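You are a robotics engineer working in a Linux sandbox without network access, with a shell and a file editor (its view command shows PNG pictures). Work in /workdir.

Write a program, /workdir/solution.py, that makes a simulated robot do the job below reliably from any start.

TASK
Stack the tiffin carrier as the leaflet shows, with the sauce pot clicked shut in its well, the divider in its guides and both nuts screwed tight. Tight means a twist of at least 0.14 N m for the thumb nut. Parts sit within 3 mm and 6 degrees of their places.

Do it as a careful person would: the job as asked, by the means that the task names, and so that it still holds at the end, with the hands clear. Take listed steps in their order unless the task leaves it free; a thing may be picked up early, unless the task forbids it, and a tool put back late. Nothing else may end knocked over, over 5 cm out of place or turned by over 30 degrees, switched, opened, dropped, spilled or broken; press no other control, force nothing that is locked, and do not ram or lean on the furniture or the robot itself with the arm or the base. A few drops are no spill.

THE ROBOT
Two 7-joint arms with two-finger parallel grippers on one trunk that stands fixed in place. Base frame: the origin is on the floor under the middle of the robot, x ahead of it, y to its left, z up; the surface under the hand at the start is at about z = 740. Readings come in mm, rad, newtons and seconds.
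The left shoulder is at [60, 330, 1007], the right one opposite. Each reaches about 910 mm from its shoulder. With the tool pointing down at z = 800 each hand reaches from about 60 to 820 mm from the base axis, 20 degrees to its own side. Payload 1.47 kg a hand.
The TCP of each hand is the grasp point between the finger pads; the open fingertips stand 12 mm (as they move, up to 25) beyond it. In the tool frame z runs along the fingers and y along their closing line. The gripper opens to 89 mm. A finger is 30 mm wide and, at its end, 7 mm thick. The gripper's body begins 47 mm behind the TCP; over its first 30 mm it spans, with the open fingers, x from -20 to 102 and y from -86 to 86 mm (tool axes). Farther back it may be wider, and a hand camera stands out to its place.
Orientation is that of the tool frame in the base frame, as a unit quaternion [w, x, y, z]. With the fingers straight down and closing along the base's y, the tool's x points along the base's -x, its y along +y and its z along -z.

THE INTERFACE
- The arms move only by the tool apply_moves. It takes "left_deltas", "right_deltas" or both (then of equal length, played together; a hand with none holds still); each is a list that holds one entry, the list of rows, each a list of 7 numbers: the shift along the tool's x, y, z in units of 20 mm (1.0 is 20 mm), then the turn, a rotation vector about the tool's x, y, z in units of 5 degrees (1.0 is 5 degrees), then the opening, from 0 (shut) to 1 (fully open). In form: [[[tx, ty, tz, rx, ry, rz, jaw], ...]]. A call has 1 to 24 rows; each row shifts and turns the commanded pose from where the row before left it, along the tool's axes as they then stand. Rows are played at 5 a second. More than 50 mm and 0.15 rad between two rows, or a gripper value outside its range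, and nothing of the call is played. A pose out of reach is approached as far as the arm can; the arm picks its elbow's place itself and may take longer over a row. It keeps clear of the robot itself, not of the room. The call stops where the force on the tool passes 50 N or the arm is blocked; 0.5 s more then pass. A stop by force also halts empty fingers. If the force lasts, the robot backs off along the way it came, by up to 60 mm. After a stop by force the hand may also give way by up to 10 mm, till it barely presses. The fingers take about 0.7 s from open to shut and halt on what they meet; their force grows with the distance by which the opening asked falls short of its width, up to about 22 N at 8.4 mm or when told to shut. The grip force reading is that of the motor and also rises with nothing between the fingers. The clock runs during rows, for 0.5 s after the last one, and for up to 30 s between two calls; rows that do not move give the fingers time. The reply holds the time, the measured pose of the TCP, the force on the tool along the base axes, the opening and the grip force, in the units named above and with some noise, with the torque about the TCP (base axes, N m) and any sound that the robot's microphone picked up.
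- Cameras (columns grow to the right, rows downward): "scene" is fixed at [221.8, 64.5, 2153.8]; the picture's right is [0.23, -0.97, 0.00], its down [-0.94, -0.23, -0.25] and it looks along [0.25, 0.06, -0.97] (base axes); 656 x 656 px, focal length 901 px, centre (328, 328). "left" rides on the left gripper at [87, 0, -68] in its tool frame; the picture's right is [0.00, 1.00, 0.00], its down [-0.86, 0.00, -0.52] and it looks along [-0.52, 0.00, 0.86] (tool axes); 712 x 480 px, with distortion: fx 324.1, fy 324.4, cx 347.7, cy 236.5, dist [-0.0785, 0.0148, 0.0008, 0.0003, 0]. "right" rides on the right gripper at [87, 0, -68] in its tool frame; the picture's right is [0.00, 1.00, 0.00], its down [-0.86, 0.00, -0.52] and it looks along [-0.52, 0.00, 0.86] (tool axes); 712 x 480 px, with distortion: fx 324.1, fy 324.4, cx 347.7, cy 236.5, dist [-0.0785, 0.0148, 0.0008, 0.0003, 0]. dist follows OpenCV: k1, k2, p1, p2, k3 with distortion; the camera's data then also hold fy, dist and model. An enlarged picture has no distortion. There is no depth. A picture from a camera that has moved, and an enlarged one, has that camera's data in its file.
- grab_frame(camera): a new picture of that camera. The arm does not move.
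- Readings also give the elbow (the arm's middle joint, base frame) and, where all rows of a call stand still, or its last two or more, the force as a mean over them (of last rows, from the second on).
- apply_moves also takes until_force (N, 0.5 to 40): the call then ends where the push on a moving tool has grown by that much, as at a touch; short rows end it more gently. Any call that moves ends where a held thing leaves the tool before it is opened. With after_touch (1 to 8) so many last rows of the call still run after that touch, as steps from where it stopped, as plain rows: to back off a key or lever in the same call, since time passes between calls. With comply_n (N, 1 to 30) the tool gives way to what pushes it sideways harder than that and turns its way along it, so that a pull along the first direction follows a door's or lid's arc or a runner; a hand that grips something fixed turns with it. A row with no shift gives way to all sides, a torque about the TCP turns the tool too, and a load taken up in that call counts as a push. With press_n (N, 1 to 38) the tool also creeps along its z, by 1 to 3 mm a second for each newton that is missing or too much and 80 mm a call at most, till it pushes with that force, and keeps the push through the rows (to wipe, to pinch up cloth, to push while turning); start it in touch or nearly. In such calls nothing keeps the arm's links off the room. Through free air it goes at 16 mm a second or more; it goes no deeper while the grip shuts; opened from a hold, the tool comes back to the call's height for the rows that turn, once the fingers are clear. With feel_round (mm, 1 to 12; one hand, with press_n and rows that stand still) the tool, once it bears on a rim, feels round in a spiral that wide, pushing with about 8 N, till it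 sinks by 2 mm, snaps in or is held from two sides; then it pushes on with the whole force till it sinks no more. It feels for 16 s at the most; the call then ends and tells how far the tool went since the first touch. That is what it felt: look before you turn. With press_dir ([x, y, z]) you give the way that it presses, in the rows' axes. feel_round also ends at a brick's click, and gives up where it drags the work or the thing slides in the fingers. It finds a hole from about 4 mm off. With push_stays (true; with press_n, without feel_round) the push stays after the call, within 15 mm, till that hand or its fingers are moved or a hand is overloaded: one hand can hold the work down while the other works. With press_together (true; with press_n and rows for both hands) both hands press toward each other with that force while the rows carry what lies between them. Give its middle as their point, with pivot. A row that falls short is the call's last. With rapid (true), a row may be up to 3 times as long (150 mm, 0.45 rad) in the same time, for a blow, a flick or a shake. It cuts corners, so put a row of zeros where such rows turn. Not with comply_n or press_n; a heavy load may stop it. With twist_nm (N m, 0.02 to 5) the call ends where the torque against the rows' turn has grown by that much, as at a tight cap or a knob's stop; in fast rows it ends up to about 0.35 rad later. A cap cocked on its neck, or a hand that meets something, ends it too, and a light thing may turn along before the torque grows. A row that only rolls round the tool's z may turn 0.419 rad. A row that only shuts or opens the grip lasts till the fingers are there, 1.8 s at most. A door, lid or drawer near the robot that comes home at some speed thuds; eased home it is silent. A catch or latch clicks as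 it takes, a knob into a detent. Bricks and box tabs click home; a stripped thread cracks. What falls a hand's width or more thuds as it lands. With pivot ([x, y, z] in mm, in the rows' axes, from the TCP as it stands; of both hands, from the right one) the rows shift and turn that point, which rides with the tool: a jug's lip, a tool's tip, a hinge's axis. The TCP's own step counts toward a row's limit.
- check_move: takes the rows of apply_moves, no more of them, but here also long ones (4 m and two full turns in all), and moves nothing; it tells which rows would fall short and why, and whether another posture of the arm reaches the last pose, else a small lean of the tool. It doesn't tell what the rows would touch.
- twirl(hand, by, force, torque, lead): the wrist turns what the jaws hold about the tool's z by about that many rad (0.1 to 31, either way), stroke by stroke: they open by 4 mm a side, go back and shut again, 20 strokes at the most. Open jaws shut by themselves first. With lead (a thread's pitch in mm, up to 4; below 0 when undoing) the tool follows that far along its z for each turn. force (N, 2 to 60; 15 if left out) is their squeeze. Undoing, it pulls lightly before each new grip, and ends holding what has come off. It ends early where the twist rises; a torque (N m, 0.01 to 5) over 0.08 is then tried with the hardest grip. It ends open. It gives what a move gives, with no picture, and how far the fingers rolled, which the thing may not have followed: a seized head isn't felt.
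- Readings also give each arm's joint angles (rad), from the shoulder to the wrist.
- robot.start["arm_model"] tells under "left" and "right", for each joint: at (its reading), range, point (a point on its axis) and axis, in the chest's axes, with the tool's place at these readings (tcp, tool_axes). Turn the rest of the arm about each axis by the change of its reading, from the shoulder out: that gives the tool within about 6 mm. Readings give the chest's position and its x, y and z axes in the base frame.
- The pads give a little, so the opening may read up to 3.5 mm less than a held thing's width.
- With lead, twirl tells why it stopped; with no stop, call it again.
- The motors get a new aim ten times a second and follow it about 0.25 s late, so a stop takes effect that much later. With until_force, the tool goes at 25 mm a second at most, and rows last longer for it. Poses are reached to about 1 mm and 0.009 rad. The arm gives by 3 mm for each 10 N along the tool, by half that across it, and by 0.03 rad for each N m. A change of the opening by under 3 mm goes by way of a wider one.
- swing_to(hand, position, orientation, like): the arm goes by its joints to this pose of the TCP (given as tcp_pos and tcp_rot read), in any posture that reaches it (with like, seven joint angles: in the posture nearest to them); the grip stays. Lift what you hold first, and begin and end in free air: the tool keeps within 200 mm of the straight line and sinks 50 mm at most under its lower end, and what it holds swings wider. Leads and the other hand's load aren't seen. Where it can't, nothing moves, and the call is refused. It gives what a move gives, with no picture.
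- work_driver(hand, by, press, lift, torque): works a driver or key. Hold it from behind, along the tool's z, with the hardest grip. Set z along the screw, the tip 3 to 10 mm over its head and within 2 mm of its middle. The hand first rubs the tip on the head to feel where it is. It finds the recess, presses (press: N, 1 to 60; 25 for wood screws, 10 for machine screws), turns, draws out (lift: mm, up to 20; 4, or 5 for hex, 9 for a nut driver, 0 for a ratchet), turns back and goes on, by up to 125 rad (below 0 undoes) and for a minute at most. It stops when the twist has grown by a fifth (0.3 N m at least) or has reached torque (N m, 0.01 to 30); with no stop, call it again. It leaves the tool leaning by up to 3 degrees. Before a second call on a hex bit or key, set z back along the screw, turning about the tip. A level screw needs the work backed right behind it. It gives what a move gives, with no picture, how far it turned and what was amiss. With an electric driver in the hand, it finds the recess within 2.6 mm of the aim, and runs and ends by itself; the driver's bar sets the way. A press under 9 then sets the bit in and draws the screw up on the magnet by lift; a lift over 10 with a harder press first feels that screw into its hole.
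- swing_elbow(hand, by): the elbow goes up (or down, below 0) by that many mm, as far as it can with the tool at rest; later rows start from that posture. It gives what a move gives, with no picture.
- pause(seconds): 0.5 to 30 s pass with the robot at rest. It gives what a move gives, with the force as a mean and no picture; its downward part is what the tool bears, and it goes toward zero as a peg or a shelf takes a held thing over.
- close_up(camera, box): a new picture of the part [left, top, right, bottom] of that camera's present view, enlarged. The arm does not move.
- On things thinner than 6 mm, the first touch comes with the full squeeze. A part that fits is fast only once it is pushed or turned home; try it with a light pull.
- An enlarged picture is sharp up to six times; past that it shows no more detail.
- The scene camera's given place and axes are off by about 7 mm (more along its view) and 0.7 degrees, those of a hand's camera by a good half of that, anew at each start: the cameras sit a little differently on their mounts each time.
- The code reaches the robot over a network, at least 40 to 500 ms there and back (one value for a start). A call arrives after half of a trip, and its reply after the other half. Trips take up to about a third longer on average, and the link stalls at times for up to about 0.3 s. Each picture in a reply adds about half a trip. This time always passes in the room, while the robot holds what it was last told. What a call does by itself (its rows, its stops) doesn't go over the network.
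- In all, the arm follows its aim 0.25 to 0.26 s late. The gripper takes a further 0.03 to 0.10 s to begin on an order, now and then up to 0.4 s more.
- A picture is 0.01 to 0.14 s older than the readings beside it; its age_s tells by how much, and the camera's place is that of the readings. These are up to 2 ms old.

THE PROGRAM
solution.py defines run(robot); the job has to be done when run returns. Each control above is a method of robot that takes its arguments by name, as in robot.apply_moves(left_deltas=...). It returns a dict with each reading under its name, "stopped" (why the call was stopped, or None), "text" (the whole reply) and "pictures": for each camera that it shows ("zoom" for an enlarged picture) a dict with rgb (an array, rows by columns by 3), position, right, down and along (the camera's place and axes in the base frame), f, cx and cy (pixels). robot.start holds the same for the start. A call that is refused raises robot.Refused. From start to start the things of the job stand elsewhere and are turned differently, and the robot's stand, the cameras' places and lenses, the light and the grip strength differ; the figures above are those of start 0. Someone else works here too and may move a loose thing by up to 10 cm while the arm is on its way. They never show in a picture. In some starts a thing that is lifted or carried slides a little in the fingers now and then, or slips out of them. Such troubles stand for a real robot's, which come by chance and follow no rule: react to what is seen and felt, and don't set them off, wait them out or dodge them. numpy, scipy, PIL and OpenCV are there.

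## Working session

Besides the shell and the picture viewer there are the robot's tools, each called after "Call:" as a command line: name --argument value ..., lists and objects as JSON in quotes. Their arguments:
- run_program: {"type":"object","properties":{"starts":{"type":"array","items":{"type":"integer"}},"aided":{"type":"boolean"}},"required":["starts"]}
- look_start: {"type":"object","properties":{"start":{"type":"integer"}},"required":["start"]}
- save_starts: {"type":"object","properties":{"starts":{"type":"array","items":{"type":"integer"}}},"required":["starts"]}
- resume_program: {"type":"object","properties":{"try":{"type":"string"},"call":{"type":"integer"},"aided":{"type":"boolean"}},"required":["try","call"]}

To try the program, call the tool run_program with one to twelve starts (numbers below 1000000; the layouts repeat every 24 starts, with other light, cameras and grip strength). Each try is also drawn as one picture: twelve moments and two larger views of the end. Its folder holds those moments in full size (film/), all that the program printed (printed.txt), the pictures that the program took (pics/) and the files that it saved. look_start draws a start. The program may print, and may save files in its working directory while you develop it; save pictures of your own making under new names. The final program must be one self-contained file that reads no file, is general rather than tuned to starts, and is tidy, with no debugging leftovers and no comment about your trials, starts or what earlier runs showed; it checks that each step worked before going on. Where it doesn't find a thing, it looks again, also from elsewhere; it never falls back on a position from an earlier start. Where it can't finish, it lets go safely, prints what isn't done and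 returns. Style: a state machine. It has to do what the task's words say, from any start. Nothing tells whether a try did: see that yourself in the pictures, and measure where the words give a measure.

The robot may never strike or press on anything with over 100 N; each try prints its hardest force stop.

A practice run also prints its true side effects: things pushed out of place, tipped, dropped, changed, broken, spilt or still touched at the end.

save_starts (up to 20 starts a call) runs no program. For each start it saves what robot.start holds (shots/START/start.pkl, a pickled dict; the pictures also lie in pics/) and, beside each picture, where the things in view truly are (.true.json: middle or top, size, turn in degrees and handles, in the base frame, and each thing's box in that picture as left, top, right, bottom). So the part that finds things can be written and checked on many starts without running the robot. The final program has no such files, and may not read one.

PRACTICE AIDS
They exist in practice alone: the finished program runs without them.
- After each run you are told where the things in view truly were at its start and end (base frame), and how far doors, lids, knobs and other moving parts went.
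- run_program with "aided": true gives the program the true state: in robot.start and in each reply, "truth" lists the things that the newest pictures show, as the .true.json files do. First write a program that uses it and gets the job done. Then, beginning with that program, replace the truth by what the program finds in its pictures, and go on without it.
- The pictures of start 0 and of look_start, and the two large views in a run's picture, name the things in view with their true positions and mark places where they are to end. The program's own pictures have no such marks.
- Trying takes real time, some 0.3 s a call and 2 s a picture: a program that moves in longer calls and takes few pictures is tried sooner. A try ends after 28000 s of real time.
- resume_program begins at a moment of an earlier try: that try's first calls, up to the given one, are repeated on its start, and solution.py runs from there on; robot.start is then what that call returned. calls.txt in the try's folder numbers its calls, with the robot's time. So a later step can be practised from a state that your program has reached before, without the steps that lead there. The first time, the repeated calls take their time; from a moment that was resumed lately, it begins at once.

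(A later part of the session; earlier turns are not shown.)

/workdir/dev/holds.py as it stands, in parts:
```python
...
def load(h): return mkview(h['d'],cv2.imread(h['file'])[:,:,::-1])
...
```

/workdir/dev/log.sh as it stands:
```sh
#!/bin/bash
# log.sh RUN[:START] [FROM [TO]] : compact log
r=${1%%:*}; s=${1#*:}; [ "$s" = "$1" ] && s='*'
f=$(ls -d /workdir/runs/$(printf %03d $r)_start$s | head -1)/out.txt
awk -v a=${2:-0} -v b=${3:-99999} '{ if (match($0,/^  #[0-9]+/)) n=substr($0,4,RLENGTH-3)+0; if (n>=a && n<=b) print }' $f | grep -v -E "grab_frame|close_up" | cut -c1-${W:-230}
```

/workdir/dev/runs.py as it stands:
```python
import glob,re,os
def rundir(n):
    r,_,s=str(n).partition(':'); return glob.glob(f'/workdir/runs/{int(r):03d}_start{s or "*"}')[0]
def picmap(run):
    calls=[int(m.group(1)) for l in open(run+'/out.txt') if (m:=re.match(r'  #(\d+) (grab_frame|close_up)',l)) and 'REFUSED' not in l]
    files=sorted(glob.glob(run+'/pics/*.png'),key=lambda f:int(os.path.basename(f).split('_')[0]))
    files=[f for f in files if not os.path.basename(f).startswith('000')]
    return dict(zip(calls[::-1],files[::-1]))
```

Call:
run_program --starts '[23,37,40,48,49,50,51,52,53,54,55,57]'

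```text
start 23: the program ran to its end; ended at 1874 s after 1264 calls; force stops 0; side effects: none; picture: runs/020_start23/film.png
truly, at the start (base frame, mm): tiffin frame middle [639.0, 145.0, 832.0], turned 92.0 degrees; green tiffin tin middle [515.0, 366.0, 762.0], turned -47.0 degrees; yellow tiffin tin middle [711.0, 359.0, 762.0], turned -91.0 degrees; pink tiffin tin middle [565.0, -56.0, 762.0], turned -87.0 degrees; divider middle [763.0, 167.0, 761.0], turned -65.0 degrees; sauce pot middle [474.0, 97.0, 752.0], turned -19.0 degrees; tiffin lid middle [717.0, -44.0, 752.0], turned -61.0 degrees; tiffin handle middle [721.0, -172.0, 761.0], turned 176.0 degrees; sauce pot stopper middle [417.0, 205.0, 747.0], turned -12.0 degrees; thumb nut middle [367.0, 93.0, 748.0], turned -33.0 degrees; thumb nut middle [529.0, 229.0, 748.0], turned -136.0 degrees; pink hood middle [560.0, -255.0, 763.0], turned -90.0 degrees
truly, at the end (base frame, mm): tiffin frame middle [645.0, 145.0, 832.0], turned 84.0 degrees; green tiffin tin middle [646.0, 144.0, 770.0], turned -96.0 degrees; yellow tiffin tin middle [646.0, 144.0, 811.0], turned -96.0 degrees; pink tiffin tin middle [646.0, 144.0, 852.0], turned -96.0 degrees; tiffin lid middle [646.0, 143.0, 883.0], turned -52.0 degrees; tiffin handle middle [644.0, 145.0, 916.0], turned 84.0 degrees; thumb nut middle [652.0, 213.0, 908.0], turned -32.0 degrees; thumb nut middle [638.0, 76.0, 908.0], turned 173.0 degrees; divider holder middle [763.0, 167.0, 748.0], turned -65.0 degrees; leaflet middle [945.0, 239.0, 873.0], turned -97.0 degrees; pink baby bottle middle [560.0, -425.0, 796.0], turned -90.0 degrees; pink collar middle [560.0, -340.0, 749.0], turned -90.0 degrees
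!! slid yellow tin SEAT [ 0.2 -0.1  0. ] [ 0.1 -0.9  0.1]
tighten the nut has taken a twist of only 0.11 N m
!! slid nut RETAKE [0.3 0.1 0.9] [ 0.3 -0.4  0. ]

start 37: the program ran to its end; ended at 1782 s after 1404 calls; force stops 0; side effects: none; picture: runs/020_start37/film.png
truly, at the start (base frame, mm): tiffin frame middle [572.0, 206.0, 832.0], turned 179.0 degrees; green tiffin tin middle [580.0, 434.0, 762.0], turned -93.0 degrees; yellow tiffin tin middle [758.0, 424.0, 762.0], turned 168.0 degrees; pink tiffin tin middle [386.0, 33.0, 762.0], turned 68.0 degrees; divider middle [743.0, 193.0, 761.0], turned -95.0 degrees; sauce pot middle [499.0, 311.0, 752.0], turned -53.0 degrees; tiffin lid middle [642.0, 47.0, 752.0], turned -80.0 degrees; tiffin handle middle [744.0, -93.0, 761.0], turned -4.0 degrees; sauce pot stopper middle [401.0, 264.0, 747.0], turned -51.0 degrees; thumb nut middle [792.0, 107.0, 748.0], turned 11.0 degrees; thumb nut middle [371.0, 343.0, 748.0], turned -2.0 degrees; pink hood middle [560.0, -155.0, 763.0], turned -90.0 degrees; teal hood middle [645.0, -155.0, 763.0], turned -90.0 degrees; pink collar middle [560.0, -240.0, 749.0], turned -90.0 degrees; yellow hood middle [730.0, -155.0, 763.0], turned -90.0 degrees; teal collar middle [645.0, -240.0, 749.0], turned -90.0 degrees
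truly, at the end (base frame, mm): tiffin frame middle [572.0, 203.0, 832.0], turned 178.0 degrees; green tiffin tin middle [573.0, 203.0, 770.0], turned 178.0 degrees; yellow tiffin tin middle [574.0, 202.0, 811.0], turned 178.0 degrees; pink tiffin tin middle [573.0, 203.0, 852.0], turned -2.0 degrees; tiffin lid middle [573.0, 202.0, 883.0], turned -81.0 degrees; tiffin handle middle [572.0, 203.0, 916.0], turned -3.0 degrees; thumb nut middle [504.0, 206.0, 908.0], turned 99.0 degrees; thumb nut middle [641.0, 201.0, 908.0], turned -48.0 degrees; blue powder pot middle [560.0, -630.0, 761.0], turned -90.0 degrees
!! slid yellow tin ALIGN [-1.2 -0.3  2.4] [-0.1 -0.5  1.1]
pick the pink tin is no longer where it was
!! slid lid ENTER [ 0.2 -0.1 11.7] [-0.4 -1.2 -0. ]
tighten the nut has taken a twist of only 0.17 N m

start 40: the program ran to its end; ended at 2952 s after 1892 calls; force stops 0; side effects: none; picture: runs/020_start40/film.png
truly, at the start (base frame, mm): tiffin frame middle [644.0, 143.0, 832.0], turned -98.0 degrees; green tiffin tin middle [552.0, 363.0, 762.0], turned 79.0 degrees; yellow tiffin tin middle [741.0, 335.0, 762.0], turned -8.0 degrees; pink tiffin tin middle [451.0, -65.0, 762.0], turned -34.0 degrees; divider middle [772.0, 64.0, 761.0], turned -85.0 degrees; sauce pot middle [435.0, 313.0, 752.0], turned -40.0 degrees; tiffin lid middle [682.0, -71.0, 752.0], turned -8.0 degrees; tiffin handle middle [763.0, -164.0, 761.0], turned 2.0 degrees; sauce pot stopper middle [460.0, 94.0, 747.0], turned -53.0 degrees; thumb nut middle [528.0, 120.0, 748.0], turned 67.0 degrees; thumb nut middle [512.0, 211.0, 748.0], turned 112.0 degrees; pink hood middle [560.0, -255.0, 763.0], turned -90.0 degrees; teal hood middle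 [645.0, -255.0, 763.0], turned -90.0 degrees
truly, at the end (base frame, mm): tiffin frame middle [639.0, 141.0, 832.0], turned -98.0 degrees; green tiffin tin middle [640.0, 141.0, 770.0], turned -97.0 degrees; yellow tiffin tin middle [640.0, 140.0, 811.0], turned 83.0 degrees; pink tiffin tin middle [640.0, 140.0, 852.0], turned -97.0 degrees; tiffin lid middle [640.0, 141.0, 883.0], turned -1.0 degrees; tiffin handle middle [639.0, 142.0, 916.0], turned 82.0 degrees; thumb nut middle [648.0, 210.0, 908.0], turned 21.0 degrees; thumb nut middle [630.0, 73.0, 908.0], turned 90.0 degrees; pink baby bottle middle [560.0, -425.0, 796.0], turned -90.0 degrees; pink collar middle [560.0, -340.0, 749.0], turned -90.0 degrees
m
tighten the nut has taken a twist of only 0.10 N m
tighten the nut has taken a twist of only 0.13 N m
!! slid nut RETAKE [0.4 0.1 0.3] [0.4 0.1 0. ]
tighten the nut has taken a twist of only 0.16 N m
tighten the nut has taken a twist of only 0.13 N m
!! slid nut RETAKE [0.5 0.1 0.9] [0.4 0.1 0. ]

start 48: the program ran to its end; ended at 3110 s after 2446 calls; force stops 0; side effects: none; picture: runs/020_start48/film.png
truly, at the start (base frame, mm): tiffin frame middle [605.0, 175.0, 832.0], turned -86.0 degrees; green tiffin tin middle [427.0, 404.0, 762.0], turned -100.0 degrees; yellow tiffin tin middle [774.0, 335.0, 762.0], turned -87.0 degrees; pink tiffin tin middle [546.0, -111.0, 762.0], turned -106.0 degrees; divider middle [715.0, 97.0, 761.0], turned -91.0 degrees; sauce pot middle [785.0, 88.0, 752.0], turned -12.0 degrees; tiffin lid middle [715.0, -46.0, 752.0], turned -97.0 degrees; tiffin handle middle [766.0, -170.0, 761.0], turned 16.0 degrees; sauce pot stopper middle [471.0, 110.0, 747.0], turned 154.0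 degrees; thumb nut middle [534.0, 293.0, 748.0], turned -172.0 degrees; thumb nut middle [596.0, 349.0, 748.0], turned -76.0 degrees; pink baby bottle middle [560.0, -425.0, 796.0], turned -90.0 degrees; teal baby bottle middle [645.0, -425.0, 796.0], turned -90.0 degrees; bottle caddy middle [640.0, -575.0, 756.0], turned -90.0 degrees; pink collar middle [560.0, -340.0, 749.0], turned -90.0 degrees; blue powder pot middle [560.0, -730.0, 761.0], turned -90.0 degrees
truly, at the end (base frame, mm): tiffin frame middle [607.0, 176.0, 832.0], turned -99.0 degrees; green tiffin tin middle [606.0, 176.0, 770.0], turned -99.0 degrees; yellow tiffin tin middle [607.0, 176.0, 811.0], turned -99.0 degrees; pink tiffin tin middle [607.0, 176.0, 852.0], turned -99.0 degrees; tiffin lid middle [608.0, 176.0, 883.0], turned -89.0 degrees; tiffin handle middle [606.0, 177.0, 916.0], turned -99.0 degrees; thumb nut middle [618.0, 245.0, 908.0], turned -180.0 degrees; thumb nut middle [597.0, 108.0, 908.0], turned -129.0 degrees; pink baby bottle middle [560.0, -425.0, 796.0], turned -90.0 degrees; pink collar middle [560.0, -340.0, 749.0], turned -90.0 degrees
0.1 -0.4] [-0.4  0.1  0. ]
tighten the nut has taken a twist of only 0.03 N m
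tighten the nut has taken a twist of only 0.06 N m
tighten the nut has taken a twist of only 0.05 N m
tighten the nut has taken a twist of only 0.06 N m
tighten the nut has taken a twist of only 0.08 N m
Not done: the nut

start 49: the program ran to its end; ended at 1715 s after 1306 calls; force stops 1, the hardest at 55 N; side effects: none; picture: runs/020_start49/film.png
truly, at the start (base frame, mm): tiffin frame middle [641.0, 176.0, 832.0], turned -97.0 degrees; green tiffin tin middle [422.0, 373.0, 762.0], turned 34.0 degrees; yellow tiffin tin middle [736.0, 388.0, 762.0], turned -107.0 degrees; pink tiffin tin middle [495.0, -118.0, 762.0], turned 130.0 degrees; divider middle [766.0, 188.0, 761.0], turned -86.0 degrees; sauce pot middle [404.0, 157.0, 752.0], turned 170.0 degrees; tiffin lid middle [751.0, 0.0, 752.0], turned -95.0 degrees; tiffin handle middle [790.0, -142.0, 761.0], turned -1.0 degrees; sauce pot stopper middle [423.0, 46.0, 747.0], turned -160.0 degrees; thumb nut middle [617.0, 11.0, 748.0], turned 87.0 degrees; thumb nut middle [531.0, 155.0, 748.0], turned -166.0 degrees; pink hood middle [560.0, -255.0, 763.0], turned -90.0 degrees; teal hood middle [645.0, -255.0, 763.0], turned -90.0 degrees; pink collar middle [560.0, -340.0, 749.0], turned -90.0 degrees; yellow hood middle [730.0, -255.0, 763.0], turned -90.0 degrees; teal collar middle [645.0, -340.0, 749.0], turned -90.0 degrees
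truly, at the end (base frame, mm): tiffin frame middle [638.0, 176.0, 832.0], turned -99.0 degrees; green tiffin tin middle [639.0, 174.0, 770.0], turned -98.0 degrees; yellow tiffin tin middle [638.0, 176.0, 811.0], turned -99.0 degrees; pink tiffin tin middle [639.0, 175.0, 852.0], turned 81.0 degrees; tiffin lid middle [641.0, 176.0, 883.0], turned -58.0 degrees; tiffin handle middle [639.0, 176.0, 916.0], turned 82.0 degrees; thumb nut middle [628.0, 107.0, 908.0], turned 60.0 degrees; thumb nut middle [648.0, 244.0, 908.0], turned 143.0 degrees; pink baby bottle middle [560.0, -425.0, 796.0], turned -90.0 degrees; pink collar middle [560.0, -340.0, 749.0], turned -90.0 degrees
survey the left arm was stopped: stopped (left hand): the force on the tool passed its limit at 55 N (the readings are from after the stop); the commanded pose is now the measured one

start 50: the program ran to its end; ended at 1854 s after 1509 calls; force stops 0; side effects: none; picture: runs/020_start50/film.png
truly, at the start (base frame, mm): tiffin frame middle [613.0, 161.0, 832.0], turned -72.0 degrees; green tiffin tin middle [528.0, 369.0, 762.0], turned -70.0 degrees; yellow tiffin tin middle [756.0, 397.0, 762.0], turned -177.0 degrees; pink tiffin tin middle [377.0, -21.0, 762.0], turned -74.0 degrees; divider middle [761.0, 140.0, 761.0], turned -66.0 degrees; sauce pot middle [745.0, 232.0, 752.0], turned -141.0 degrees; tiffin lid middle [622.0, -44.0, 752.0], turned -99.0 degrees; tiffin handle middle [836.0, -162.0, 761.0], turned -179.0 degrees; sauce pot stopper middle [426.0, 127.0, 747.0], turned 91.0 degrees; thumb nut middle [830.0, 21.0, 748.0], turned 138.0 degrees; thumb nut middle [444.0, 217.0, 748.0], turned -17.0 degrees; pink hood middle [560.0,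 -255.0, 763.0], turned -90.0 degrees; teal hood middle [645.0, -255.0, 763.0], turned -90.0 degrees; pink collar middle [560.0, -340.0, 749.0], turned -90.0 degrees; yellow hood middle [730.0, -255.0, 763.0], turned -90.0 degrees
truly, at the end (base frame, mm): tiffin frame middle [610.0, 157.0, 832.0], turned -79.0 degrees; green tiffin tin middle [610.0, 157.0, 770.0], turned 101.0 degrees; yellow tiffin tin middle [610.0, 157.0, 811.0], turned -80.0 degrees; pink tiffin tin middle [610.0, 156.0, 852.0], turned -79.0 degrees; tiffin lid middle [612.0, 156.0, 883.0], turned -89.0 degrees; tiffin handle middle [610.0, 158.0, 916.0], turned 100.0 degrees; thumb nut middle [830.0, 21.0, 748.0], turned 138.0 degrees; thumb nut middle [623.0, 89.0, 908.0], turned -52.0 degrees; pink baby bottle middle [560.0, -425.0, 796.0], turned -90.0 degrees; pink collar middle [560.0, -340.0, 749.0], turned -90.0 degrees
 N m
!! slid nut RETAKE [ 1.1  0.2 -0.5] [ 0.4 -0.   0. ]
tighten the nut has taken a twist of only 0.06 N m
tighten the nut has taken a twist of only 0.03 N m
!! slid nut RETAKE [-0.9  0.1 -0.5] [ 0.3 -0.2  0. ]
tighten the nut has taken a twist of only 0.05 N m
Not done: the nut
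Not done: the nut

start 51: the program ran to its end; ended at 2160 s after 1774 calls; force stops 0; side effects: none; picture: runs/020_start51/film.png
truly, at the start (base frame, mm): tiffin frame middle [614.0, 142.0, 832.0], turned -103.0 degrees; green tiffin tin middle [599.0, 358.0, 762.0], turned -91.0 degrees; yellow tiffin tin middle [742.0, 349.0, 762.0], turned 84.0 degrees; pink tiffin tin middle [427.0, -111.0, 762.0], turned -70.0 degrees; divider middle [744.0, 185.0, 761.0], turned -76.0 degrees; sauce pot middle [481.0, 286.0, 752.0], turned -169.0 degrees; tiffin lid middle [677.0, -64.0, 752.0], turned -57.0 degrees; tiffin handle middle [846.0, -211.0, 761.0], turned 63.0 degrees; sauce pot stopper middle [427.0, 26.0, 747.0], turned 23.0 degrees; thumb nut middle [421.0, 229.0, 748.0], turned -63.0 degrees; thumb nut middle [407.0, 166.0, 748.0], turned 179.0 degrees; pink hood middle [560.0, -255.0, 763.0], turned -90.0 degrees; teal hood middle [645.0, -255.0, 763.0], turned -90.0 degrees; pink collar middle [560.0, -340.0, 749.0], turned -90.0 degrees; yellow hood middle [730.0, -255.0, 763.0], turned -90.0 degrees; teal collar middle [645.0, -340.0, 749.0], turned -90.0 degrees
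truly, at the end (base frame, mm): tiffin frame middle [613.0, 143.0, 832.0], turned -105.0 degrees; green tiffin tin middle [614.0, 143.0, 770.0], turned -105.0 degrees; yellow tiffin tin middle [613.0, 142.0, 811.0], turned 75.0 degrees; pink tiffin tin middle [614.0, 142.0, 852.0], turned -105.0 degrees; tiffin lid middle [613.0, 141.0, 883.0], turned -42.0 degrees; tiffin handle middle [614.0, 142.0, 916.0], turned 75.0 degrees; thumb nut middle [595.0, 76.0, 908.0], turned -123.0 degrees; thumb nut middle [631.0, 209.0, 908.0], turned 165.0 degrees; pink baby bottle middle [560.0, -425.0, 796.0], turned -90.0 degrees; pink collar middle [560.0, -340.0, 749.0], turned -90.0 degrees
tighten the nut has taken a twist of only 0.09 N m
tighten the nut has taken a twist of only 0.12 N m
tighten the nut has taken a twist of only 0.10 N m
tighten the nut has taken a twist of only 0.13 N m
tighten the nut has taken a twist of only 0.13 N m

start 52: the program ran to its end; ended at 1981 s after 1356 calls; force stops 0; side effects: none; picture: runs/020_start52/film.png
truly, at the start (base frame, mm): tiffin frame middle [637.0, 221.0, 832.0], turned -83.0 degrees; green tiffin tin middle [392.0, 430.0, 762.0], turned -4.0 degrees; yellow tiffin tin middle [716.0, 453.0, 762.0], turned 21.0 degrees; pink tiffin tin middle [527.0, -15.0, 762.0], turned -151.0 degrees; divider middle [755.0, 252.0, 761.0], turned -100.0 degrees; sauce pot middle [561.0, 382.0, 752.0], turned -90.0 degrees; tiffin lid middle [707.0, 38.0, 752.0], turned -102.0 degrees; tiffin handle middle [730.0, -64.0, 761.0], turned 1.0 degrees; sauce pot stopper middle [458.0, 292.0, 747.0], turned 138.0 degrees; thumb nut middle [484.0, 165.0, 748.0], turned -99.0 degrees; thumb nut middle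 [814.0, 239.0, 748.0], turned -26.0 degrees; pink hood middle [560.0, -155.0, 763.0], turned -90.0 degrees; teal hood middle [645.0, -155.0, 763.0], turned -90.0 degrees; pink collar middle [560.0, -240.0, 749.0], turned -90.0 degrees; yellow hood middle [730.0, -155.0, 763.0], turned -90.0 degrees; teal collar middle [645.0, -240.0, 749.0], turned -90.0 degrees
truly, at the end (base frame, mm): tiffin frame middle [635.0, 220.0, 832.0], turned -84.0 degrees; green tiffin tin middle [636.0, 220.0, 770.0], turned -84.0 degrees; yellow tiffin tin middle [636.0, 220.0, 811.0], turned -84.0 degrees; pink tiffin tin middle [636.0, 220.0, 852.0], turned -84.0 degrees; tiffin lid middle [637.0, 219.0, 883.0], turned -82.0 degrees; tiffin handle middle [636.0, 219.0, 916.0], turned 95.0 degrees; thumb nut middle [629.0, 288.0, 908.0], turned -78.0 degrees; thumb nut middle [642.0, 151.0, 908.0], turned -71.0 degrees; blue powder pot middle [560.0, -630.0, 761.0], turned -90.0 degrees

start 53: the program ran to its end; ended at 2262 s after 1454 calls; force stops 0; side effects: none; picture: runs/020_start53/film.png
truly, at the start (base frame, mm): tiffin frame middle [630.0, 140.0, 832.0], turned -90.0 degrees; green tiffin tin middle [396.0, 334.0, 762.0], turned 125.0 degrees; yellow tiffin tin middle [705.0, 358.0, 762.0], turned -44.0 degrees; pink tiffin tin middle [545.0, -56.0, 762.0], turned 89.0 degrees; divider middle [790.0, 133.0, 761.0], turned -120.0 degrees; sauce pot middle [531.0, 205.0, 752.0], turned 24.0 degrees; tiffin lid middle [723.0, -59.0, 752.0], turned -11.0 degrees; tiffin handle middle [894.0, -119.0, 761.0], turned 82.0 degrees; sauce pot stopper middle [484.0, 90.0, 747.0], turned 130.0 degrees; thumb nut middle [722.0, 44.0, 748.0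], turned -124.0 degrees; thumb nut middle [763.0, 224.0, 748.0], turned -172.0 degrees; pink hood middle [560.0, -255.0, 763.0], turned -90.0 degrees; teal hood middle [645.0, -255.0, 763.0], turned -90.0 degrees; pink collar middle [560.0, -340.0, 749.0], turned -90.0 degrees; yellow hood middle [730.0, -255.0, 763.0], turned -90.0 degrees; teal collar middle [645.0, -340.0, 749.0], turned -90.0 degrees
truly, at the end (base frame, mm): tiffin frame middle [630.0, 136.0, 832.0], turned -90.0 degrees; green tiffin tin middle [631.0, 137.0, 770.0], turned -89.0 degrees; yellow tiffin tin middle [631.0, 137.0, 811.0], turned -89.0 degrees; pink tiffin tin middle [631.0, 137.0, 852.0], turned -90.0 degrees; tiffin lid middle [632.0, 138.0, 883.0], turned 5.0 degrees; tiffin handle middle [630.0, 137.0, 916.0], turned -90.0 degrees; thumb nut middle [631.0, 67.0, 908.0], turned -93.0 degrees; thumb nut middle [763.0, 224.0, 748.0], turned -172.0 degrees; pink baby bottle middle [560.0, -425.0, 796.0], turned -90.0 degrees; pink collar middle [560.0, -340.0, 749.0], turned -90.0 degrees
13 N m
tighten the nut has taken a twist of only 0.14 N m
tighten the nut has taken a twist of only 0.10 N m
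tighten the nut has taken a twist of only 0.12 N m
!! slid nut RETAKE [-0.7  0.2 -0.3] [ 0.4 -0.1 -0. ]
tighten the nut has taken a twist of only 0.10 N m
Not done: the nut
Not done: the nut

start 54: the program ran to its end; ended at 2196 s after 1470 calls; force stops 0; side effects: none; picture: runs/020_start54/film.png
truly, at the start (base frame, mm): tiffin frame middle [594.0, 154.0, 832.0], turned -92.0 degrees; green tiffin tin middle [525.0, 380.0, 762.0], turned -150.0 degrees; yellow tiffin tin middle [726.0, 354.0, 762.0], turned -81.0 degrees; pink tiffin tin middle [572.0, -64.0, 762.0], turned 87.0 degrees; divider middle [718.0, 83.0, 761.0], turned -127.0 degrees; sauce pot middle [409.0, 97.0, 752.0], turned -142.0 degrees; tiffin lid middle [727.0, -63.0, 752.0], turned -143.0 degrees; tiffin handle middle [841.0, -186.0, 761.0], turned 7.0 degrees; sauce pot stopper middle [474.0, 250.0, 747.0], turned 172.0 degrees; thumb nut middle [410.0, 152.0, 748.0], turned 97.0 degrees; thumb nut middle [460.0, 154.0, 748.0], turned 164.0 degrees; pink hood middle [560.0, -255.0, 763.0], turned -90.0 degrees; teal hood middle [645.0, -255.0, 763.0], turned -90.0 degrees; pink collar middle [560.0, -340.0, 749.0], turned -90.0 degrees; yellow hood middle [730.0, -255.0, 763.0], turned -90.0 degrees; teal collar middle [645.0, -340.0, 749.0], turned -90.0 degrees
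truly, at the end (base frame, mm): tiffin frame middle [594.0, 148.0, 832.0], turned -90.0 degrees; green tiffin tin middle [595.0, 148.0, 770.0], turned -89.0 degrees; yellow tiffin tin middle [593.0, 148.0, 811.0], turned -90.0 degrees; pink tiffin tin middle [594.0, 149.0, 852.0], turned -89.0 degrees; tiffin lid middle [596.0, 149.0, 883.0], turned -127.0 degrees; tiffin handle middle [594.0, 148.0, 916.0], turned 90.0 degrees; thumb nut middle [594.0, 79.0, 908.0], turned 90.0 degrees; thumb nut middle [460.0, 154.0, 748.0], turned 164.0 degrees; pink baby bottle middle [560.0, -425.0, 796.0], turned -90.0 degrees; pink collar middle [560.0, -340.0, 749.0], turned -90.0 degrees
.1  0. ]
tighten the nut has taken a twist of only 0.03 N m
tighten the nut has taken a twist of only 0.10 N m
tighten the nut has taken a twist of only 0.08 N m
tighten the nut has taken a twist of only 0.07 N m
tighten the nut has taken a twist of only 0.09 N m
Not done: the nut
Not done: the nut

start 55: the program ran to its end; ended at 1529 s after 1155 calls; force stops 0; side effects: none; picture: runs/020_start55/film.png
truly, at the start (base frame, mm): tiffin frame middle [622.0, 235.0, 832.0], turned 89.0 degrees; green tiffin tin middle [507.0, 461.0, 762.0], turned 177.0 degrees; yellow tiffin tin middle [763.0, 450.0, 762.0], turned 73.0 degrees; pink tiffin tin middle [445.0, -53.0, 762.0], turned -8.0 degrees; divider middle [726.0, 251.0, 761.0], turned -98.0 degrees; sauce pot middle [489.0, 248.0, 752.0], turned 78.0 degrees; tiffin lid middle [646.0, 5.0, 752.0], turned 62.0 degrees; tiffin handle middle [802.0, -147.0, 761.0], turned 5.0 degrees; sauce pot stopper middle [750.0, 128.0, 747.0], turned 46.0 degrees; thumb nut middle [392.0, 229.0, 748.0], turned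 -106.0 degrees; thumb nut middle [426.0, 141.0, 748.0], turned -170.0 degrees; pink hood middle [560.0, -205.0, 763.0], turned -90.0 degrees; divider holder middle [726.0, 251.0, 748.0], turned -98.0 degrees; teal hood middle [645.0, -205.0, 763.0], turned -90.0 degrees; pink collar middle [560.0, -290.0, 749.0], turned -90.0 degrees
truly, at the end (base frame, mm): tiffin frame middle [622.0, 234.0, 832.0], turned 85.0 degrees; green tiffin tin middle [622.0, 234.0, 770.0], turned -95.0 degrees; yellow tiffin tin middle [622.0, 233.0, 811.0], turned 85.0 degrees; pink tiffin tin middle [622.0, 234.0, 852.0], turned 85.0 degrees; tiffin lid middle [623.0, 234.0, 883.0], turned 87.0 degrees; tiffin handle middle [622.0, 235.0, 916.0], turned 86.0 degrees; thumb nut middle [617.0, 166.0, 908.0], turned -122.0 degrees; thumb nut middle [628.0, 303.0, 908.0], turned -175.0 degrees; divider holder middle [726.0, 251.0, 748.0], turned -98.0 degrees; leaflet middle [956.0, 182.0, 873.0], turned -91.0 degrees
pick the sauce pot is no longer where it was
tighten the nut has taken a twist of only 0.14 N m
!! slid nut RETAKE [-0.   0.  -0.8] [ 0.1  0.  -0. ]
tighten the nut has taken a twist of only 0.02 N m

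start 57: the program ran to its end; ended at 2794 s after 2089 calls; force stops 0; side effects: none; picture: runs/020_start57/film.png
truly, at the start (base frame, mm): tiffin frame middle [576.0, 162.0, 832.0], turned 78.0 degrees; green tiffin tin middle [588.0, 355.0, 762.0], turned -95.0 degrees; yellow tiffin tin middle [759.0, 419.0, 762.0], turned -1.0 degrees; pink tiffin tin middle [519.0, -59.0, 762.0], turned 30.0 degrees; divider middle [762.0, 206.0, 761.0], turned -100.0 degrees; sauce pot middle [470.0, 389.0, 752.0], turned -57.0 degrees; tiffin lid middle [746.0, -54.0, 752.0], turned -94.0 degrees; tiffin handle middle [859.0, -190.0, 761.0], turned -19.0 degrees; sauce pot stopper middle [626.0, -188.0, 747.0], turned -66.0 degrees; thumb nut middle [454.0, 185.0, 748.0], turned 74.0 degrees; thumb nut middle [698.0, 271.0, 748.0], turned -40.0 degrees; pink hood middle [560.0, -255.0, 763.0], turned -90.0 degrees; teal hood middle [645.0, -255.0, 763.0], turned -90.0 degrees; pink collar middle [560.0, -340.0, 749.0], turned -90.0 degrees; yellow hood middle [730.0, -255.0, 763.0], turned -90.0 degrees; teal collar middle [645.0, -340.0, 749.0], turned -90.0 degrees
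truly, at the end (base frame, mm): tiffin frame middle [577.0, 165.0, 832.0], turned 68.0 degrees; green tiffin tin middle [577.0, 164.0, 770.0], turned -112.0 degrees; yellow tiffin tin middle [577.0, 166.0, 811.0], turned 68.0 degrees; pink tiffin tin middle [577.0, 166.0, 852.0], turned 68.0 degrees; tiffin lid middle [578.0, 166.0, 883.0], turned -85.0 degrees; tiffin handle middle [578.0, 166.0, 916.0], turned 68.0 degrees; thumb nut middle [603.0, 229.0, 908.0], turned 128.0 degrees; thumb nut middle [552.0, 101.0, 908.0], turned -74.0 degrees; pink hood middle [560.0, -255.0, 763.0], turned -90.0 degrees; pink baby bottle middle [560.0, -425.0, 796.0], turned -90.0 degrees; teal hood middle [645.0, -255.0, 763.0], turned -90.0 degrees; pink collar middle [560.0, -340.0, 749.0], turned -90.0 degrees
 the nut has taken a twist of only 0.15 N m
tighten the nut has taken a twist of only 0.12 N m
!! slid nut RETAKE [-1.1  0.1 -0.3] [ 0.2  0.2 -0. ]
tighten the nut has taken a twist of only 0.17 N m
tighten the nut has taken a twist of only 0.14 N m
!! slid nut RETAKE [-1.9  0.   0.1] [0.1 0.2 0. ]
```

```bash
cd /workdir; for s in 23 48 52 55 49; do echo "--- $s"; grep -E "TWIST|UNDO|REDO|CARRIER|torque grew|state_tighten|find_nut.*at \[.* (899|900\.[0-3])" runs/020_start$s/out.txt | awk '/TWIST/{printf "%s/%s ",$2,$4; n=1; next} {if(n) print ""; n=0; print substr($0,1,420)}' | sed 's/; the commanded.*//; s/yaw.*agree.*//' | head -34; done
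```

```text
--- 23
 FIT find_nut nut_edges #680 at [641.33  74.78 900.3 ] 
 FIT find_nut nut_edges #687 at [641.46  75.13 900.02] 
  #690 1107s apply18 l [642.1, 75.6, 932.1] w24.8 F[1.5, 0.8, 0.4] M[-0.01, 0.01, -0.14] {'twist_nm': 0.15} stopped in row 3: the torque grew by the amount asked
 FIT find_nut nut_edges #693 at [641.68  75.13 899.82] 
== state_tighten step 8 call 695 real 2072
0.150/0.959 0.160/0.929 0.158/0.896 0.180/0.867 0.163/0.834 0.150/0.804 0.220/0.773 0.225/0.741 0.207/0.711 0.180/0.683 0.198/0.651 0.170/0.618 0.168/0.584 0.107/0.555 
 FIT find_nut nut_edges #768 at [641.84  74.81 899.68] 
!! TROUBLE state_tighten the nut has taken a twist of only 0.11 N m
 FIT find_nut nut_edges #774 at [641.54  75.07 899.73] 
  #779 1216s apply21 l [641.3, 75.1, 932.2] w24.1 F[-0.7, 0.7, 0.4] M[0.0, -0.01, -0.26] {'twist_nm': 0.15} stopped in row 2: the torque grew by the amount asked
 FIT find_nut nut_edges #782 at [641.8   74.98 899.68] 
== state_tighten step 8 call 784 real 2343
0.070/0.956 0.030/0.920 -0.028/0.889 -0.040/0.858 0.068/0.830 0.115/0.806 0.145/0.773 0.220/0.743 0.235/0.713 0.242/0.683 
 FIT find_nut nut_edges #837 at [640.03  75.11 899.64] 
 FIT find_nut nut_edges #971 at [636.24 214.14 900.21] 
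 FIT find_nut nut_edges #977 at [635.99 214.11 899.88] 
  #980 1526s apply24 l [635.5, 213.4, 931.4] w24.8 F[1.2, 0.1, -0.1] M[-0.02, -0.01, -0.06] {'twist_nm': 0.15} stopped in row 6: the torque grew by the amount asked
 FIT find_nut nut_edges #983 at [635.93 214.24 899.69] 
== state_tighten step 9 call 985 real 2988
0.070/1.235 0.028/1.203 -0.013/1.177 0.015/1.145 0.093/1.117 0.143/1.087 0.145/1.050 0.165/1.029 0.150/0.992 0.170/0.962 0.160/0.934 0.165/0.902 0.142/0.871 0.205/0.841 
 FIT find_nut nut_edges #1058 at [636.43 214.04 899.73] 
  CARRIER moved [-1.32 -0.27] 0.08951482771436323
 FIT find_nut nut_edges #1082 at [639.5   75.81 899.56] 
  UNDO -69.0 -0.015:-0.09 -0.031:-0.08 -0.057:-0.08 -0.079:-0.04 -0.097:-0.01 -0.117:-0.02 -0.139:-0.02 -0.156:-0.04 -0.176:-0.06 -0.192:-0.15
  REDO -69.0 -0.190:0.14 -0.167:0.15 -0.149:0.28 -0.131:0.29 -0.109:0.29 -0.087:0.28 -0.067:0.29 -0.047:0.29 -0.025:0.28 -0.001:0.23 0.019:0.26 0.037:0.23 0.063:0.22 0.085:0.19 0.105:0.21 0.123:0.18 0.147:0.14 0.161:0.19 0.185:0.18 0.205:0.17 0.219:0.13 0.243:0.12 0.267:0.11
  CARRIER moved [ 7.08 -0.51] -73.44653454164461
--- 48
 FIT find_nut nut_edges #711 at [609.81 106.51 900.17] 
 FIT find_nut nut_edges #718 at [609.95 105.92 899.86] 
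  #721 1102s apply24 l [611.7, 105.8, 931.7] w24.8 F[0.9, -1.1, 0.2] M[-0.02, 0.0, -0.06] {'twist_nm': 0.15} stopped in row 11: the torque grew by the amount asked
 FIT find_nut nut_edges #724 at [610.25 104.96 899.7 ] 
== state_tighten step 8 call 726 real 2211
0.130/1.006 0.105/0.974 0.153/0.944 0.120/0.911 0.133/0.880 0.138/0.851 0.095/0.816 0.107/0.790 0.062/0.756 0.062/0.730 0.062/0.698 0.048/0.668 0.030/0.639 0.000/0.603 
 FIT find_nut nut_edges #799 at [610.25 104.87 899.42] 
!! TROUBLE state_tighten the nut has taken a twist of only 0.00 N m
 FIT find_nut nut_edges #805 at [609.85 105.52 899.51] 
  #810 1203s apply21 l [610.4, 105.2, 932.2] w24.6 F[-0.2, 0.6, -0.4] M[0.0, -0.01, -0.08] {'twist_nm': 0.15} stopped in row 2: the torque grew by the amount asked
 FIT find_nut nut_edges #813 at [610.16 105.26 899.76] 
== state_tighten step 8 call 815 real 2537
0.150/0.999 0.148/0.969 0.098/0.935 0.152/0.913 0.138/0.883 0.150/0.847 0.195/0.819 0.175/0.790 0.185/0.754 0.205/0.724 0.140/0.696 0.100/0.664 0.133/0.632 0.095/0.607 
 FIT find_nut nut_edges #888 at [609.42 105.11 899.78] 
!! TROUBLE state_tighten the nut has taken a twist of only 0.10 N m
 FIT find_nut nut_edges #894 at [609.18 105.48 899.39] 
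  #899 1304s apply21 l [609.7, 104.9, 930.5] w24.3 F[0.7, 0.9, 0.3] M[-0.05, 0.01, -0.18] {'twist_nm': 0.15} stopped in row 2: the torque grew by the amount asked
 FIT find_nut nut_edges #902 at [609.02 105.04 899.52] 
== state_tighten step 8 call 904 real 2909
0.052/1.002 0.035/0.976 0.012/0.938 -0.038/0.909 0.025/0.878 0.073/0.854 0.135/0.823 0.188/0.789 0.178/0.761 0.198/0.730 0.170/0.702 0.138/0.666 0.130/0.635 0.123/0.609 
 FIT find_nut nut_edges #977 at [608.99 104.5  899.67] 
!! TROUBLE state_tighten the nut has taken a twist of only 0.12 N m
 FIT find_nut nut_edges #983 at [608.66 104.95 899.6 ] 
  #988 1404s apply21 l [609.1, 105.0, 930.5] w23.9 F[-0.9, -1.7, 0.8] M[-0.03, -0.04, -0.07] {'twist_nm': 0.15} stopped in row 3: the torque grew by the amount asked
 FIT find_nut nut_edges #991 at [609.01 104.87 899.47] 
== state_tighten step 8 call 993 real 3293
0.030/1.002 0.028/0.972 0.000/0.941 -0.068/0.909 0.015/0.875 0.043/0.851 0.140/0.819 0.150/0.790 0.210/0.761 0.160/0.732 0.117/0.702 0.125/0.668 0.145/0.639 0.060/0.605 
 FIT find_nut nut_edges #1066 at [607.38 104.47 899.54] 
!! TROUBLE state_tighten the nut has taken a twist of only 0.06 N m
 FIT find_nut nut_edges #1072 at [607.27 105.14 899.48] 
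  #1077 1504s apply21 l [607.0, 104.6, 929.3] w24.1 F[1.2, 2.0, 0.0] M[0.0, 0.0, -0.16] {'twist_nm': 0.15} stopped in row 3: the torque grew by the amount asked
 FIT find_nut nut_edges #1080 at [607.3  104.54 899.83] 
== state_tighten step 8 call 1082 real 3630
0.032/1.006 0.005/0.969 0.000/0.944 0.005/0.907 0.053/0.883 0.055/0.856 0.100/0.821 0.138/0.789 0.165/0.764 0.193/0.732 0.238/0.705 0.182/0.671 0.158/0.639 0.095/0.605 
--- 52
 FIT find_nut nut_edges #705 at [643.37 151.19 900.13] 
  #708 1131s apply18 l [644.6, 152.3, 931.7] w23.9 F[-0.7, 0.2, 0.2] M[0.01, -0.01, -0.18] {'twist_nm': 0.15} stopped in row 4: the torque grew by the amount asked
 FIT find_nut nut_edges #711 at [643.52 151.1  899.8 ] 
== state_tighten step 8 call 713 real 2130
0.130/1.294 0.160/1.264 0.148/1.235 0.158/1.204 0.145/1.172 0.177/1.141 0.207/1.110 0.208/1.079 0.245/1.052 
 FIT find_nut nut_edges #761 at [644.08 150.87 900.09] 
 FIT find_nut nut_edges #900 at [628.32 288.42 899.99] 
  #904 1434s apply24 l [628.1, 288.2, 932.1] w24.8 F[-0.3, 0.3, -0.1] M[0.03, 0.01, -0.08] {'twist_nm': 0.15} stopped in row 6: the torque grew by the amount asked
 FIT find_nut nut_edges #907 at [628.37 288.86 899.88] 
== state_tighten step 9 call 909 real 2757
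0.025/1.304 0.075/1.274 0.122/1.243 0.122/1.211 0.120/1.184 0.158/1.155 0.147/1.124 0.160/1.091 0.142/1.059 0.170/1.029 0.150/0.997 0.158/0.969 0.180/0.943 0.255/0.909 
 FIT find_nut nut_edges #982 at [628.6  288.89 899.79] 
  CARRIER moved [1.11 0.47] -1.2823702116324842
 FIT find_nut nut_edges #996 at [643.08 151.36 899.84] 
  UNDO -69.0 -0.010:-0.18 -0.034:-0.15 -0.056:-0.15 -0.072:-0.17 -0.096:-0.15 -0.119:-0.18 -0.139:-0.14 -0.153:-0.15 -0.177:-0.15 -0.202:-0.14
  REDO -69.0 -0.183:-0.02 -0.167:0.02 -0.147:0.08 -0.129:0.12 -0.106:0.14 -0.080:0.15 -0.066:0.17 -0.042:0.14 -0.018:0.15 -0.004:0.17 0.018:0.13 0.040:0.13 0.064:0.17 0.078:0.14 0.100:0.23 0.124:0.19 0.142:0.26 0.164:0.25 0.182:0.23 0.202:0.19 0.222:0.21 0.246:0.19 0.258:0.17
  CARRIER moved [-0.25 -0.13] -0.1340905303763286
 FIT find_nut nut_edges #1178 at [628.87 288.65 899.77] 
  UNDO 69.0 -0.014:-0.18 -0.034:-0.18 -0.056:-0.17 -0.078:-0.15 -0.094:-0.14 -0.120:-0.02 -0.136:-0.10 -0.158:-0.10 -0.183:-0.04 -0.201:-0.03
  REDO 69.0 -0.191:0.19 -0.168:0.20 -0.144:0.18 -0.122:0.14 -0.100:0.15 -0.078:0.10 -0.060:0.08 -0.036:0.12 -0.022:0.11 0.003:0.08 0.025:0.05 0.047:0.00 0.063:0.05 0.083:0.00 0.105:0.02 0.123:0.04 0.143:0.06 0.165:0.08 0.183:0.10 0.199:0.14 0.223:0.15 0.241:0.24 0.261:0.16
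  CARRIER moved [-0.2  -0.18] -0.22460860750809442
--- 55
 FIT find_nut nut_edges #717 at [619.31 164.82 900.12] 
  #720 1016s apply18 l [620.2, 165.6, 931.9] w24.3 F[0.4, -0.8, 0.2] M[0.03, -0.01, -0.14] {'twist_nm': 0.15} stopped in row 4: the torque grew by the amount asked
 FIT find_nut nut_edges #723 at [619.17 164.57 900.12] 
== state_tighten step 8 call 725 real 2134
0.158/1.139 0.115/1.106 0.062/1.072 0.040/1.038 0.058/1.012 0.038/0.977 -0.010/0.950 0.048/0.918 0.102/0.887 0.147/0.860 0.120/0.830 0.147/0.795 0.168/0.767 0.188/0.736 
 FIT find_nut nut_edges #798 at [618.54 164.49 900.09] 
 FIT find_nut nut_edges #931 at [625.3  303.42 900.35] 
 FIT find_nut nut_edges #937 at [625.55 303.1  899.96] 
  #940 1306s apply24 l [624.8, 302.7, 933.4] w24.6 F[-1.4, 0.7, 0.7] M[0.0, -0.02, -0.05] {'twist_nm': 0.15} stopped in row 7: the torque grew by the amount asked
 FIT find_nut nut_edges #943 at [625.05 303.33 899.86] 
== state_tighten step 9 call 945 real 3054
0.125/1.387 0.148/1.358 0.112/1.327 0.098/1.297 0.095/1.267 0.028/1.233 0.055/1.208 0.005/1.169 -0.028/1.145 -0.010/1.114 0.110/1.087 0.158/1.062 0.155/1.028 0.143/0.997 
!! TROUBLE state_tighten the nut has taken a twist of only 0.14 N m
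 FIT find_nut nut_edges #1024 at [625.73 303.57 899.88] 
  #1029 1398s apply21 l [626.6, 303.3, 931.6] w24.8 F[0.3, 1.7, 0.3] M[0.02, -0.01, -0.2] {'twist_nm': 0.15} stopped in row 2: the torque grew by the amount asked
 FIT find_nut nut_edges #1032 at [625.85 303.49 899.89] 
== state_tighten step 9 call 1034 real 3390
0.205/1.408 0.195/1.374 0.210/1.343 0.198/1.314 0.188/1.280 0.188/1.248 0.185/1.215 0.175/1.184 0.125/1.153 0.120/1.120 0.107/1.096 0.075/1.062 0.030/1.036 0.022/0.999 
 FIT find_nut nut_edges #1107 at [626.57 303.63 900.16] 
!! TROUBLE state_tighten the nut has taken a twist of only 0.02 N m
 FIT find_nut nut_edges #1113 at [626.87 303.49 899.93] 
  #1118 1492s apply21 l [627.6, 303.3, 931.2] w25.0 F[0.1, 1.2, -0.2] M[0.01, 0.0, -0.06] {'twist_nm': 0.15} stopped in row 2: the torque grew by the amount asked
 FIT find_nut nut_edges #1121 at [626.84 303.35 899.94] 
== state_tighten step 9 call 1123 real 3718
0.113/1.398 0.113/1.367 0.245/1.338 
 FIT find_nut nut_edges #1141 at [627.81 303.39 899.95] 
  CARRIER moved [1.35 0.68] -88.22878880439104
--- 49
 FIT find_nut nut_edges #664 at [631.48 107.75 900.35] 
  #668 978s apply18 l [632.7, 106.8, 932.2] w24.7 F[0.3, -0.4, 0.9] M[-0.01, 0.01, -0.1] {'twist_nm': 0.15} stops so far: 1, the hardest at 55 N | stopped in row 11: the torque grew by the amount asked
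 FIT find_nut nut_edges #671 at [631.2  106.95 900.09] 
== state_tighten step 8 call 673 real 2034
0.022/1.065 -0.015/1.029 0.038/1.003 0.098/0.977 0.120/0.947 0.150/0.914 0.175/0.884 0.152/0.849 0.173/0.819 0.175/0.789 0.225/0.760 0.258/0.732 
 FIT find_nut nut_edges #736 at [631.73 106.13 900.23] 
 FIT find_nut nut_edges #875 at [646.04 245.04 900.29] 
  #878 1264s apply18 l [644.9, 244.0, 932.5] w24.1 F[-0.5, 0.0, -0.5] M[-0.02, 0.0, -0.16] {'twist_nm': 0.15} stops so far: 1, the hardest at 55 N | stopped in row 5: the torque grew by the amount asked
 FIT find_nut nut_edges #881 at [645.52 244.84 900.28] 
== state_tighten step 9 call 883 real 2950
0.125/1.365 0.150/1.338 0.165/1.307 0.138/1.274 0.163/1.244 0.237/1.210 0.198/1.179 0.232/1.153 0.278/1.126 
 FIT find_nut nut_edges #931 at [645.48 244.92 900.19] 
  CARRIER moved [-0.48  1.89] 0.13602125889873704
 FIT find_nut nut_edges #945 at [629.7  108.22 900.24] 
  UNDO -69.0 -0.017:0.00 -0.039:0.04 -0.055:-0.01 -0.073:-0.09 -0.098:-0.12 -0.120:-0.14 -0.132:-0.19 -0.158:-0.15 -0.176:-0.16 -0.199:-0.16
  REDO -69.0 -0.185:0.03 -0.166:0.12 -0.144:0.15 -0.128:0.17 -0.104:0.14 -0.079:0.16 -0.067:0.16 -0.043:0.24 -0.023:0.22 -0.003:0.28 0.021:0.25 0.039:0.24 0.064:0.19 0.081:0.18 0.102:0.17 0.122:0.18 0.144:0.17 0.160:0.17 0.182:0.16 0.206:0.06 0.220:0.11 0.244:0.13 0.262:0.11
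  CARRIER moved [ 0.08 -0.11] -1.0283926737118507
 FIT find_nut nut_edges #1127 at [646.58 244.38 900.16] 
  UNDO 69.0 -0.010:-0.17 -0.035:-0.18 -0.055:-0.20 -0.075:-0.20 -0.097:-0.22 -0.117:-0.16 -0.138:-0.15 -0.160:-0.18 -0.180:-0.15 -0.201:-0.15
  REDO 69.0 -0.184:-0.01 -0.160:0.03 -0.144:0.04 -0.128:0.12 -0.101:0.16 -0.087:0.13 -0.063:0.16 -0.041:0.14 -0.021:0.18 -0.001:0.19 0.022:0.20 0.040:0.16 0.062:0.20 0.082:0.17 0.104:0.16 0.116:0.21 0.136:0.22 0.162:0.22 0.180:0.23 0.200:0.20 0.220:0.20 0.242:0.19 0.264:0.14
  CARRIER moved [ 0.41 -0.67] -5.106941971367026
```

```bash
cd /workdir && W=260 dev/log.sh 20:49 0 22
```

```text
== state_survey step 0 call 0 real 1
  #1 1s apply2 r [456.2, -70.6, 1024.4] w88.6 F[-0.1, 0.0, -0.3] M[0.02, 0.02, -0.04]  
  #2 3s swing r [269.9, -480.2, 1059.7] w88.6 F[-0.6, -0.5, -0.7] M[-0.02, -0.04, -0.01]  
  #3 4s apply2 l [469.6, 387.1, 1025.2] w88.7 F[0.4, 0.0, 0.1] M[0.02, 0.01, -0.01]  
  #4 7s swing l [533.2, 403.7, 1051.8] w88.7 F[-7.8, -13.5, 0.3] M[1.33, -0.75, 0.25]  
  #5 12s swing l [533.2, 403.6, 1051.8] w88.7 F[-7.7, -14.8, 1.5] M[1.39, -0.75, 0.2]  
  #6 15s swing l [401.3, 450.5, 1007.6] w88.7 F[-1.0, -5.8, 0.6] M[0.25, -0.12, 0.04]  stops so far: 1, the hardest at 55 N | stopped: the force on the tool passed its limit at 55 N (the readings are from after the stop); the commanded pose is now the measured
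!! TROUBLE state_survey the left arm was stopped: stopped (left hand): the force on the tool passed its limit at 55 N (the readings are from after the stop); the commanded pose is now the measured one
SURVEY: the left arm was stopped: stopped (left hand): the force on the tool passed its limit at 55 N (the readings are from after the stop); the commanded pose is now the measured one
== state_recover step 0 call 6 real 17
  #7 16s pause l [402.3, 449.7, 1008.0] w88.7 F[-0.75, -5.98, 1.78] M[0.3, 0.09, -0.06]  stops so far: 1, the hardest at 55 N
  #8 18s apply2 l [401.8, 449.9, 1007.8] w89.0 F[-0.29, -3.21, 1.03] M[0.14, -0.05, 0.01]  stops so far: 1, the hardest at 55 N
  #9 19s apply1 l [402.6, 449.4, 1023.2] w87.9 F[0.9, -5.0, -2.9] M[0.1, -0.02, -0.11]  stops so far: 1, the hardest at 55 N
   miss [ 0.8 -0.5 -1.8]
== state_survey step 0 call 9 real 21
  #10 20s swing r [269.9, -480.3, 1059.9] w88.6 F[-0.2, 0.0, 0.1] M[-0.02, -0.01, 0.02]  stops so far: 1, the hardest at 55 N
  #11 20s apply1 l [403.0, 448.6, 1023.9] w87.9 F[-1.8, -6.9, -1.1] M[0.18, 0.07, 0.03]  stops so far: 1, the hardest at 55 N
  #12 22s swing l [532.4, 413.0, 1051.0] w88.7 F[0.0, -1.3, -0.5] M[0.01, 0.01, 0.0]  stops so far: 1, the hardest at 55 N
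  #13 27s swing l [532.4, 412.7, 1051.0] w88.7 F[0.0, -0.7, -0.6] M[-0.01, 0.03, 0.05]  stops so far: 1, the hardest at 55 N
  #14 32s swing l [329.4, 319.7, 1059.9] w88.7 F[0.1, -0.2, -0.1] M[0.03, 0.0, 0.02]  stops so far: 1, the hardest at 55 N
  #15 34s swing l [581.7, 330.8, 1036.2] w88.7 F[0.0, 0.8, -0.5] M[0.02, 0.0, -0.01]  stops so far: 1, the hardest at 55 N
  #16 35s pause l [581.7, 330.9, 1037.2] w88.7 F[0.18, 0.17, 0.13] M[0.0, -0.02, -0.01]  stops so far: 1, the hardest at 55 N
  #18 36s swing l [486.9, 79.9, 1036.9] w88.7 F[0.1, -0.8, 0.3] M[-0.01, 0.02, 0.03]  stops so far: 1, the hardest at 55 N
  #19 38s pause l [487.2, 80.2, 1037.0] w88.7 F[0.03, 0.18, -0.24] M[-0.04, 0.0, 0.0]  stops so far: 1, the hardest at 55 N
  #21 40s swing l [668.3, -62.9, 1037.0] w88.7 F[0.7, -0.6, -0.1] M[-0.01, -0.02, 0.01]  stops so far: 1, the hardest at 55 N
  #22 41s pause l [667.8, -63.2, 1036.8] w88.7 F[0.07, -0.15, 0.08] M[0.01, -0.01, 0.02]  stops so far: 1, the hardest at 55 N
```

```bash
cd /workdir && cat dev/sh.py | head -40; python3 dev/sh.py 020:52 705 711 761 900 907 982 c3 w520 r1
```

```text
import sys,cv2,numpy as np,glob
exec(open('/workdir/dev/ov.py').read()+open('/workdir/dev/runs.py').read())
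run=rundir(sys.argv[1]); pm=picmap(run); ims=[]; cols=2; w=None
for a in sys.argv[2:]:
    if a[0]=='c': cols=int(a[1:]); continue
    if a[0]=='w': w=int(a[1:]); continue
    if a[0]=='@': run=rundir(a[1:]); pm=picmap(run); continue
    raw=a[0]=='r'; n=int(a.lstrip('r'))
    f=[] if raw else sorted(glob.glob(f'{run}/f{n:04d}_*.jpg'))
    if f: i=cv2.imread(f[-1])
    else: i=cv2.imread(pm[n]); i=np.clip(i*1.35,0,255).astype(np.uint8)
    cv2.putText(i,a,(5,20),0,0.7,(255,0,255),2); ims.append(i)
sheet(ims,'/workdir/dev/o.png',cols,w)Traceback (most recent call last):
  File "/workdir/dev/sh.py", line 11, in <module>
    else: i=cv2.imread(pm[n]); i=np.clip(i*1.35,0,255).astype(np.uint8)
                       ~~^^^
KeyError: 1
```

```bash
cd /workdir && python3 -c "
import json,glob
d=json.load(open(glob.glob('shots/0/pics/*scene.true.json')[0]))
for t in d['things']:
    if 'nut' in t['name'] or 'frame' in t['name']: print(t)
print([k for k in d])"
```

```text
{'name': 'tiffin frame', 'centre': [605.0, 175.0, 832.0], 'size': [162.0, 120.0, 184.0], 'yaw': -86.0, 'tilt': 0, 'foot_top_z': [740.0, 924.0], 'box': [252, 264, 353, 343]}
{'name': 'thumb nut', 'centre': [534.0, 293.0, 748.0], 'size': [25.0, 25.0, 17.0], 'yaw': -172.0, 'tilt': 0, 'foot_top_z': [740.0, 757.0], 'box': [213, 322, 229, 339]}
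{'name': 'thumb nut', 'centre': [596.0, 349.0, 748.0], 'size': [25.0, 25.0, 17.0], 'yaw': -76.0, 'tilt': 0, 'foot_top_z': [740.0, 757.0], 'box': [189, 279, 206, 295]}
['time_s', 'things']
```

```bash
cd /workdir && python3 dev/sh.py 020:52 r705 r711 r761 r900 r907 r982 c3 w520
```

```text
(no output)
```

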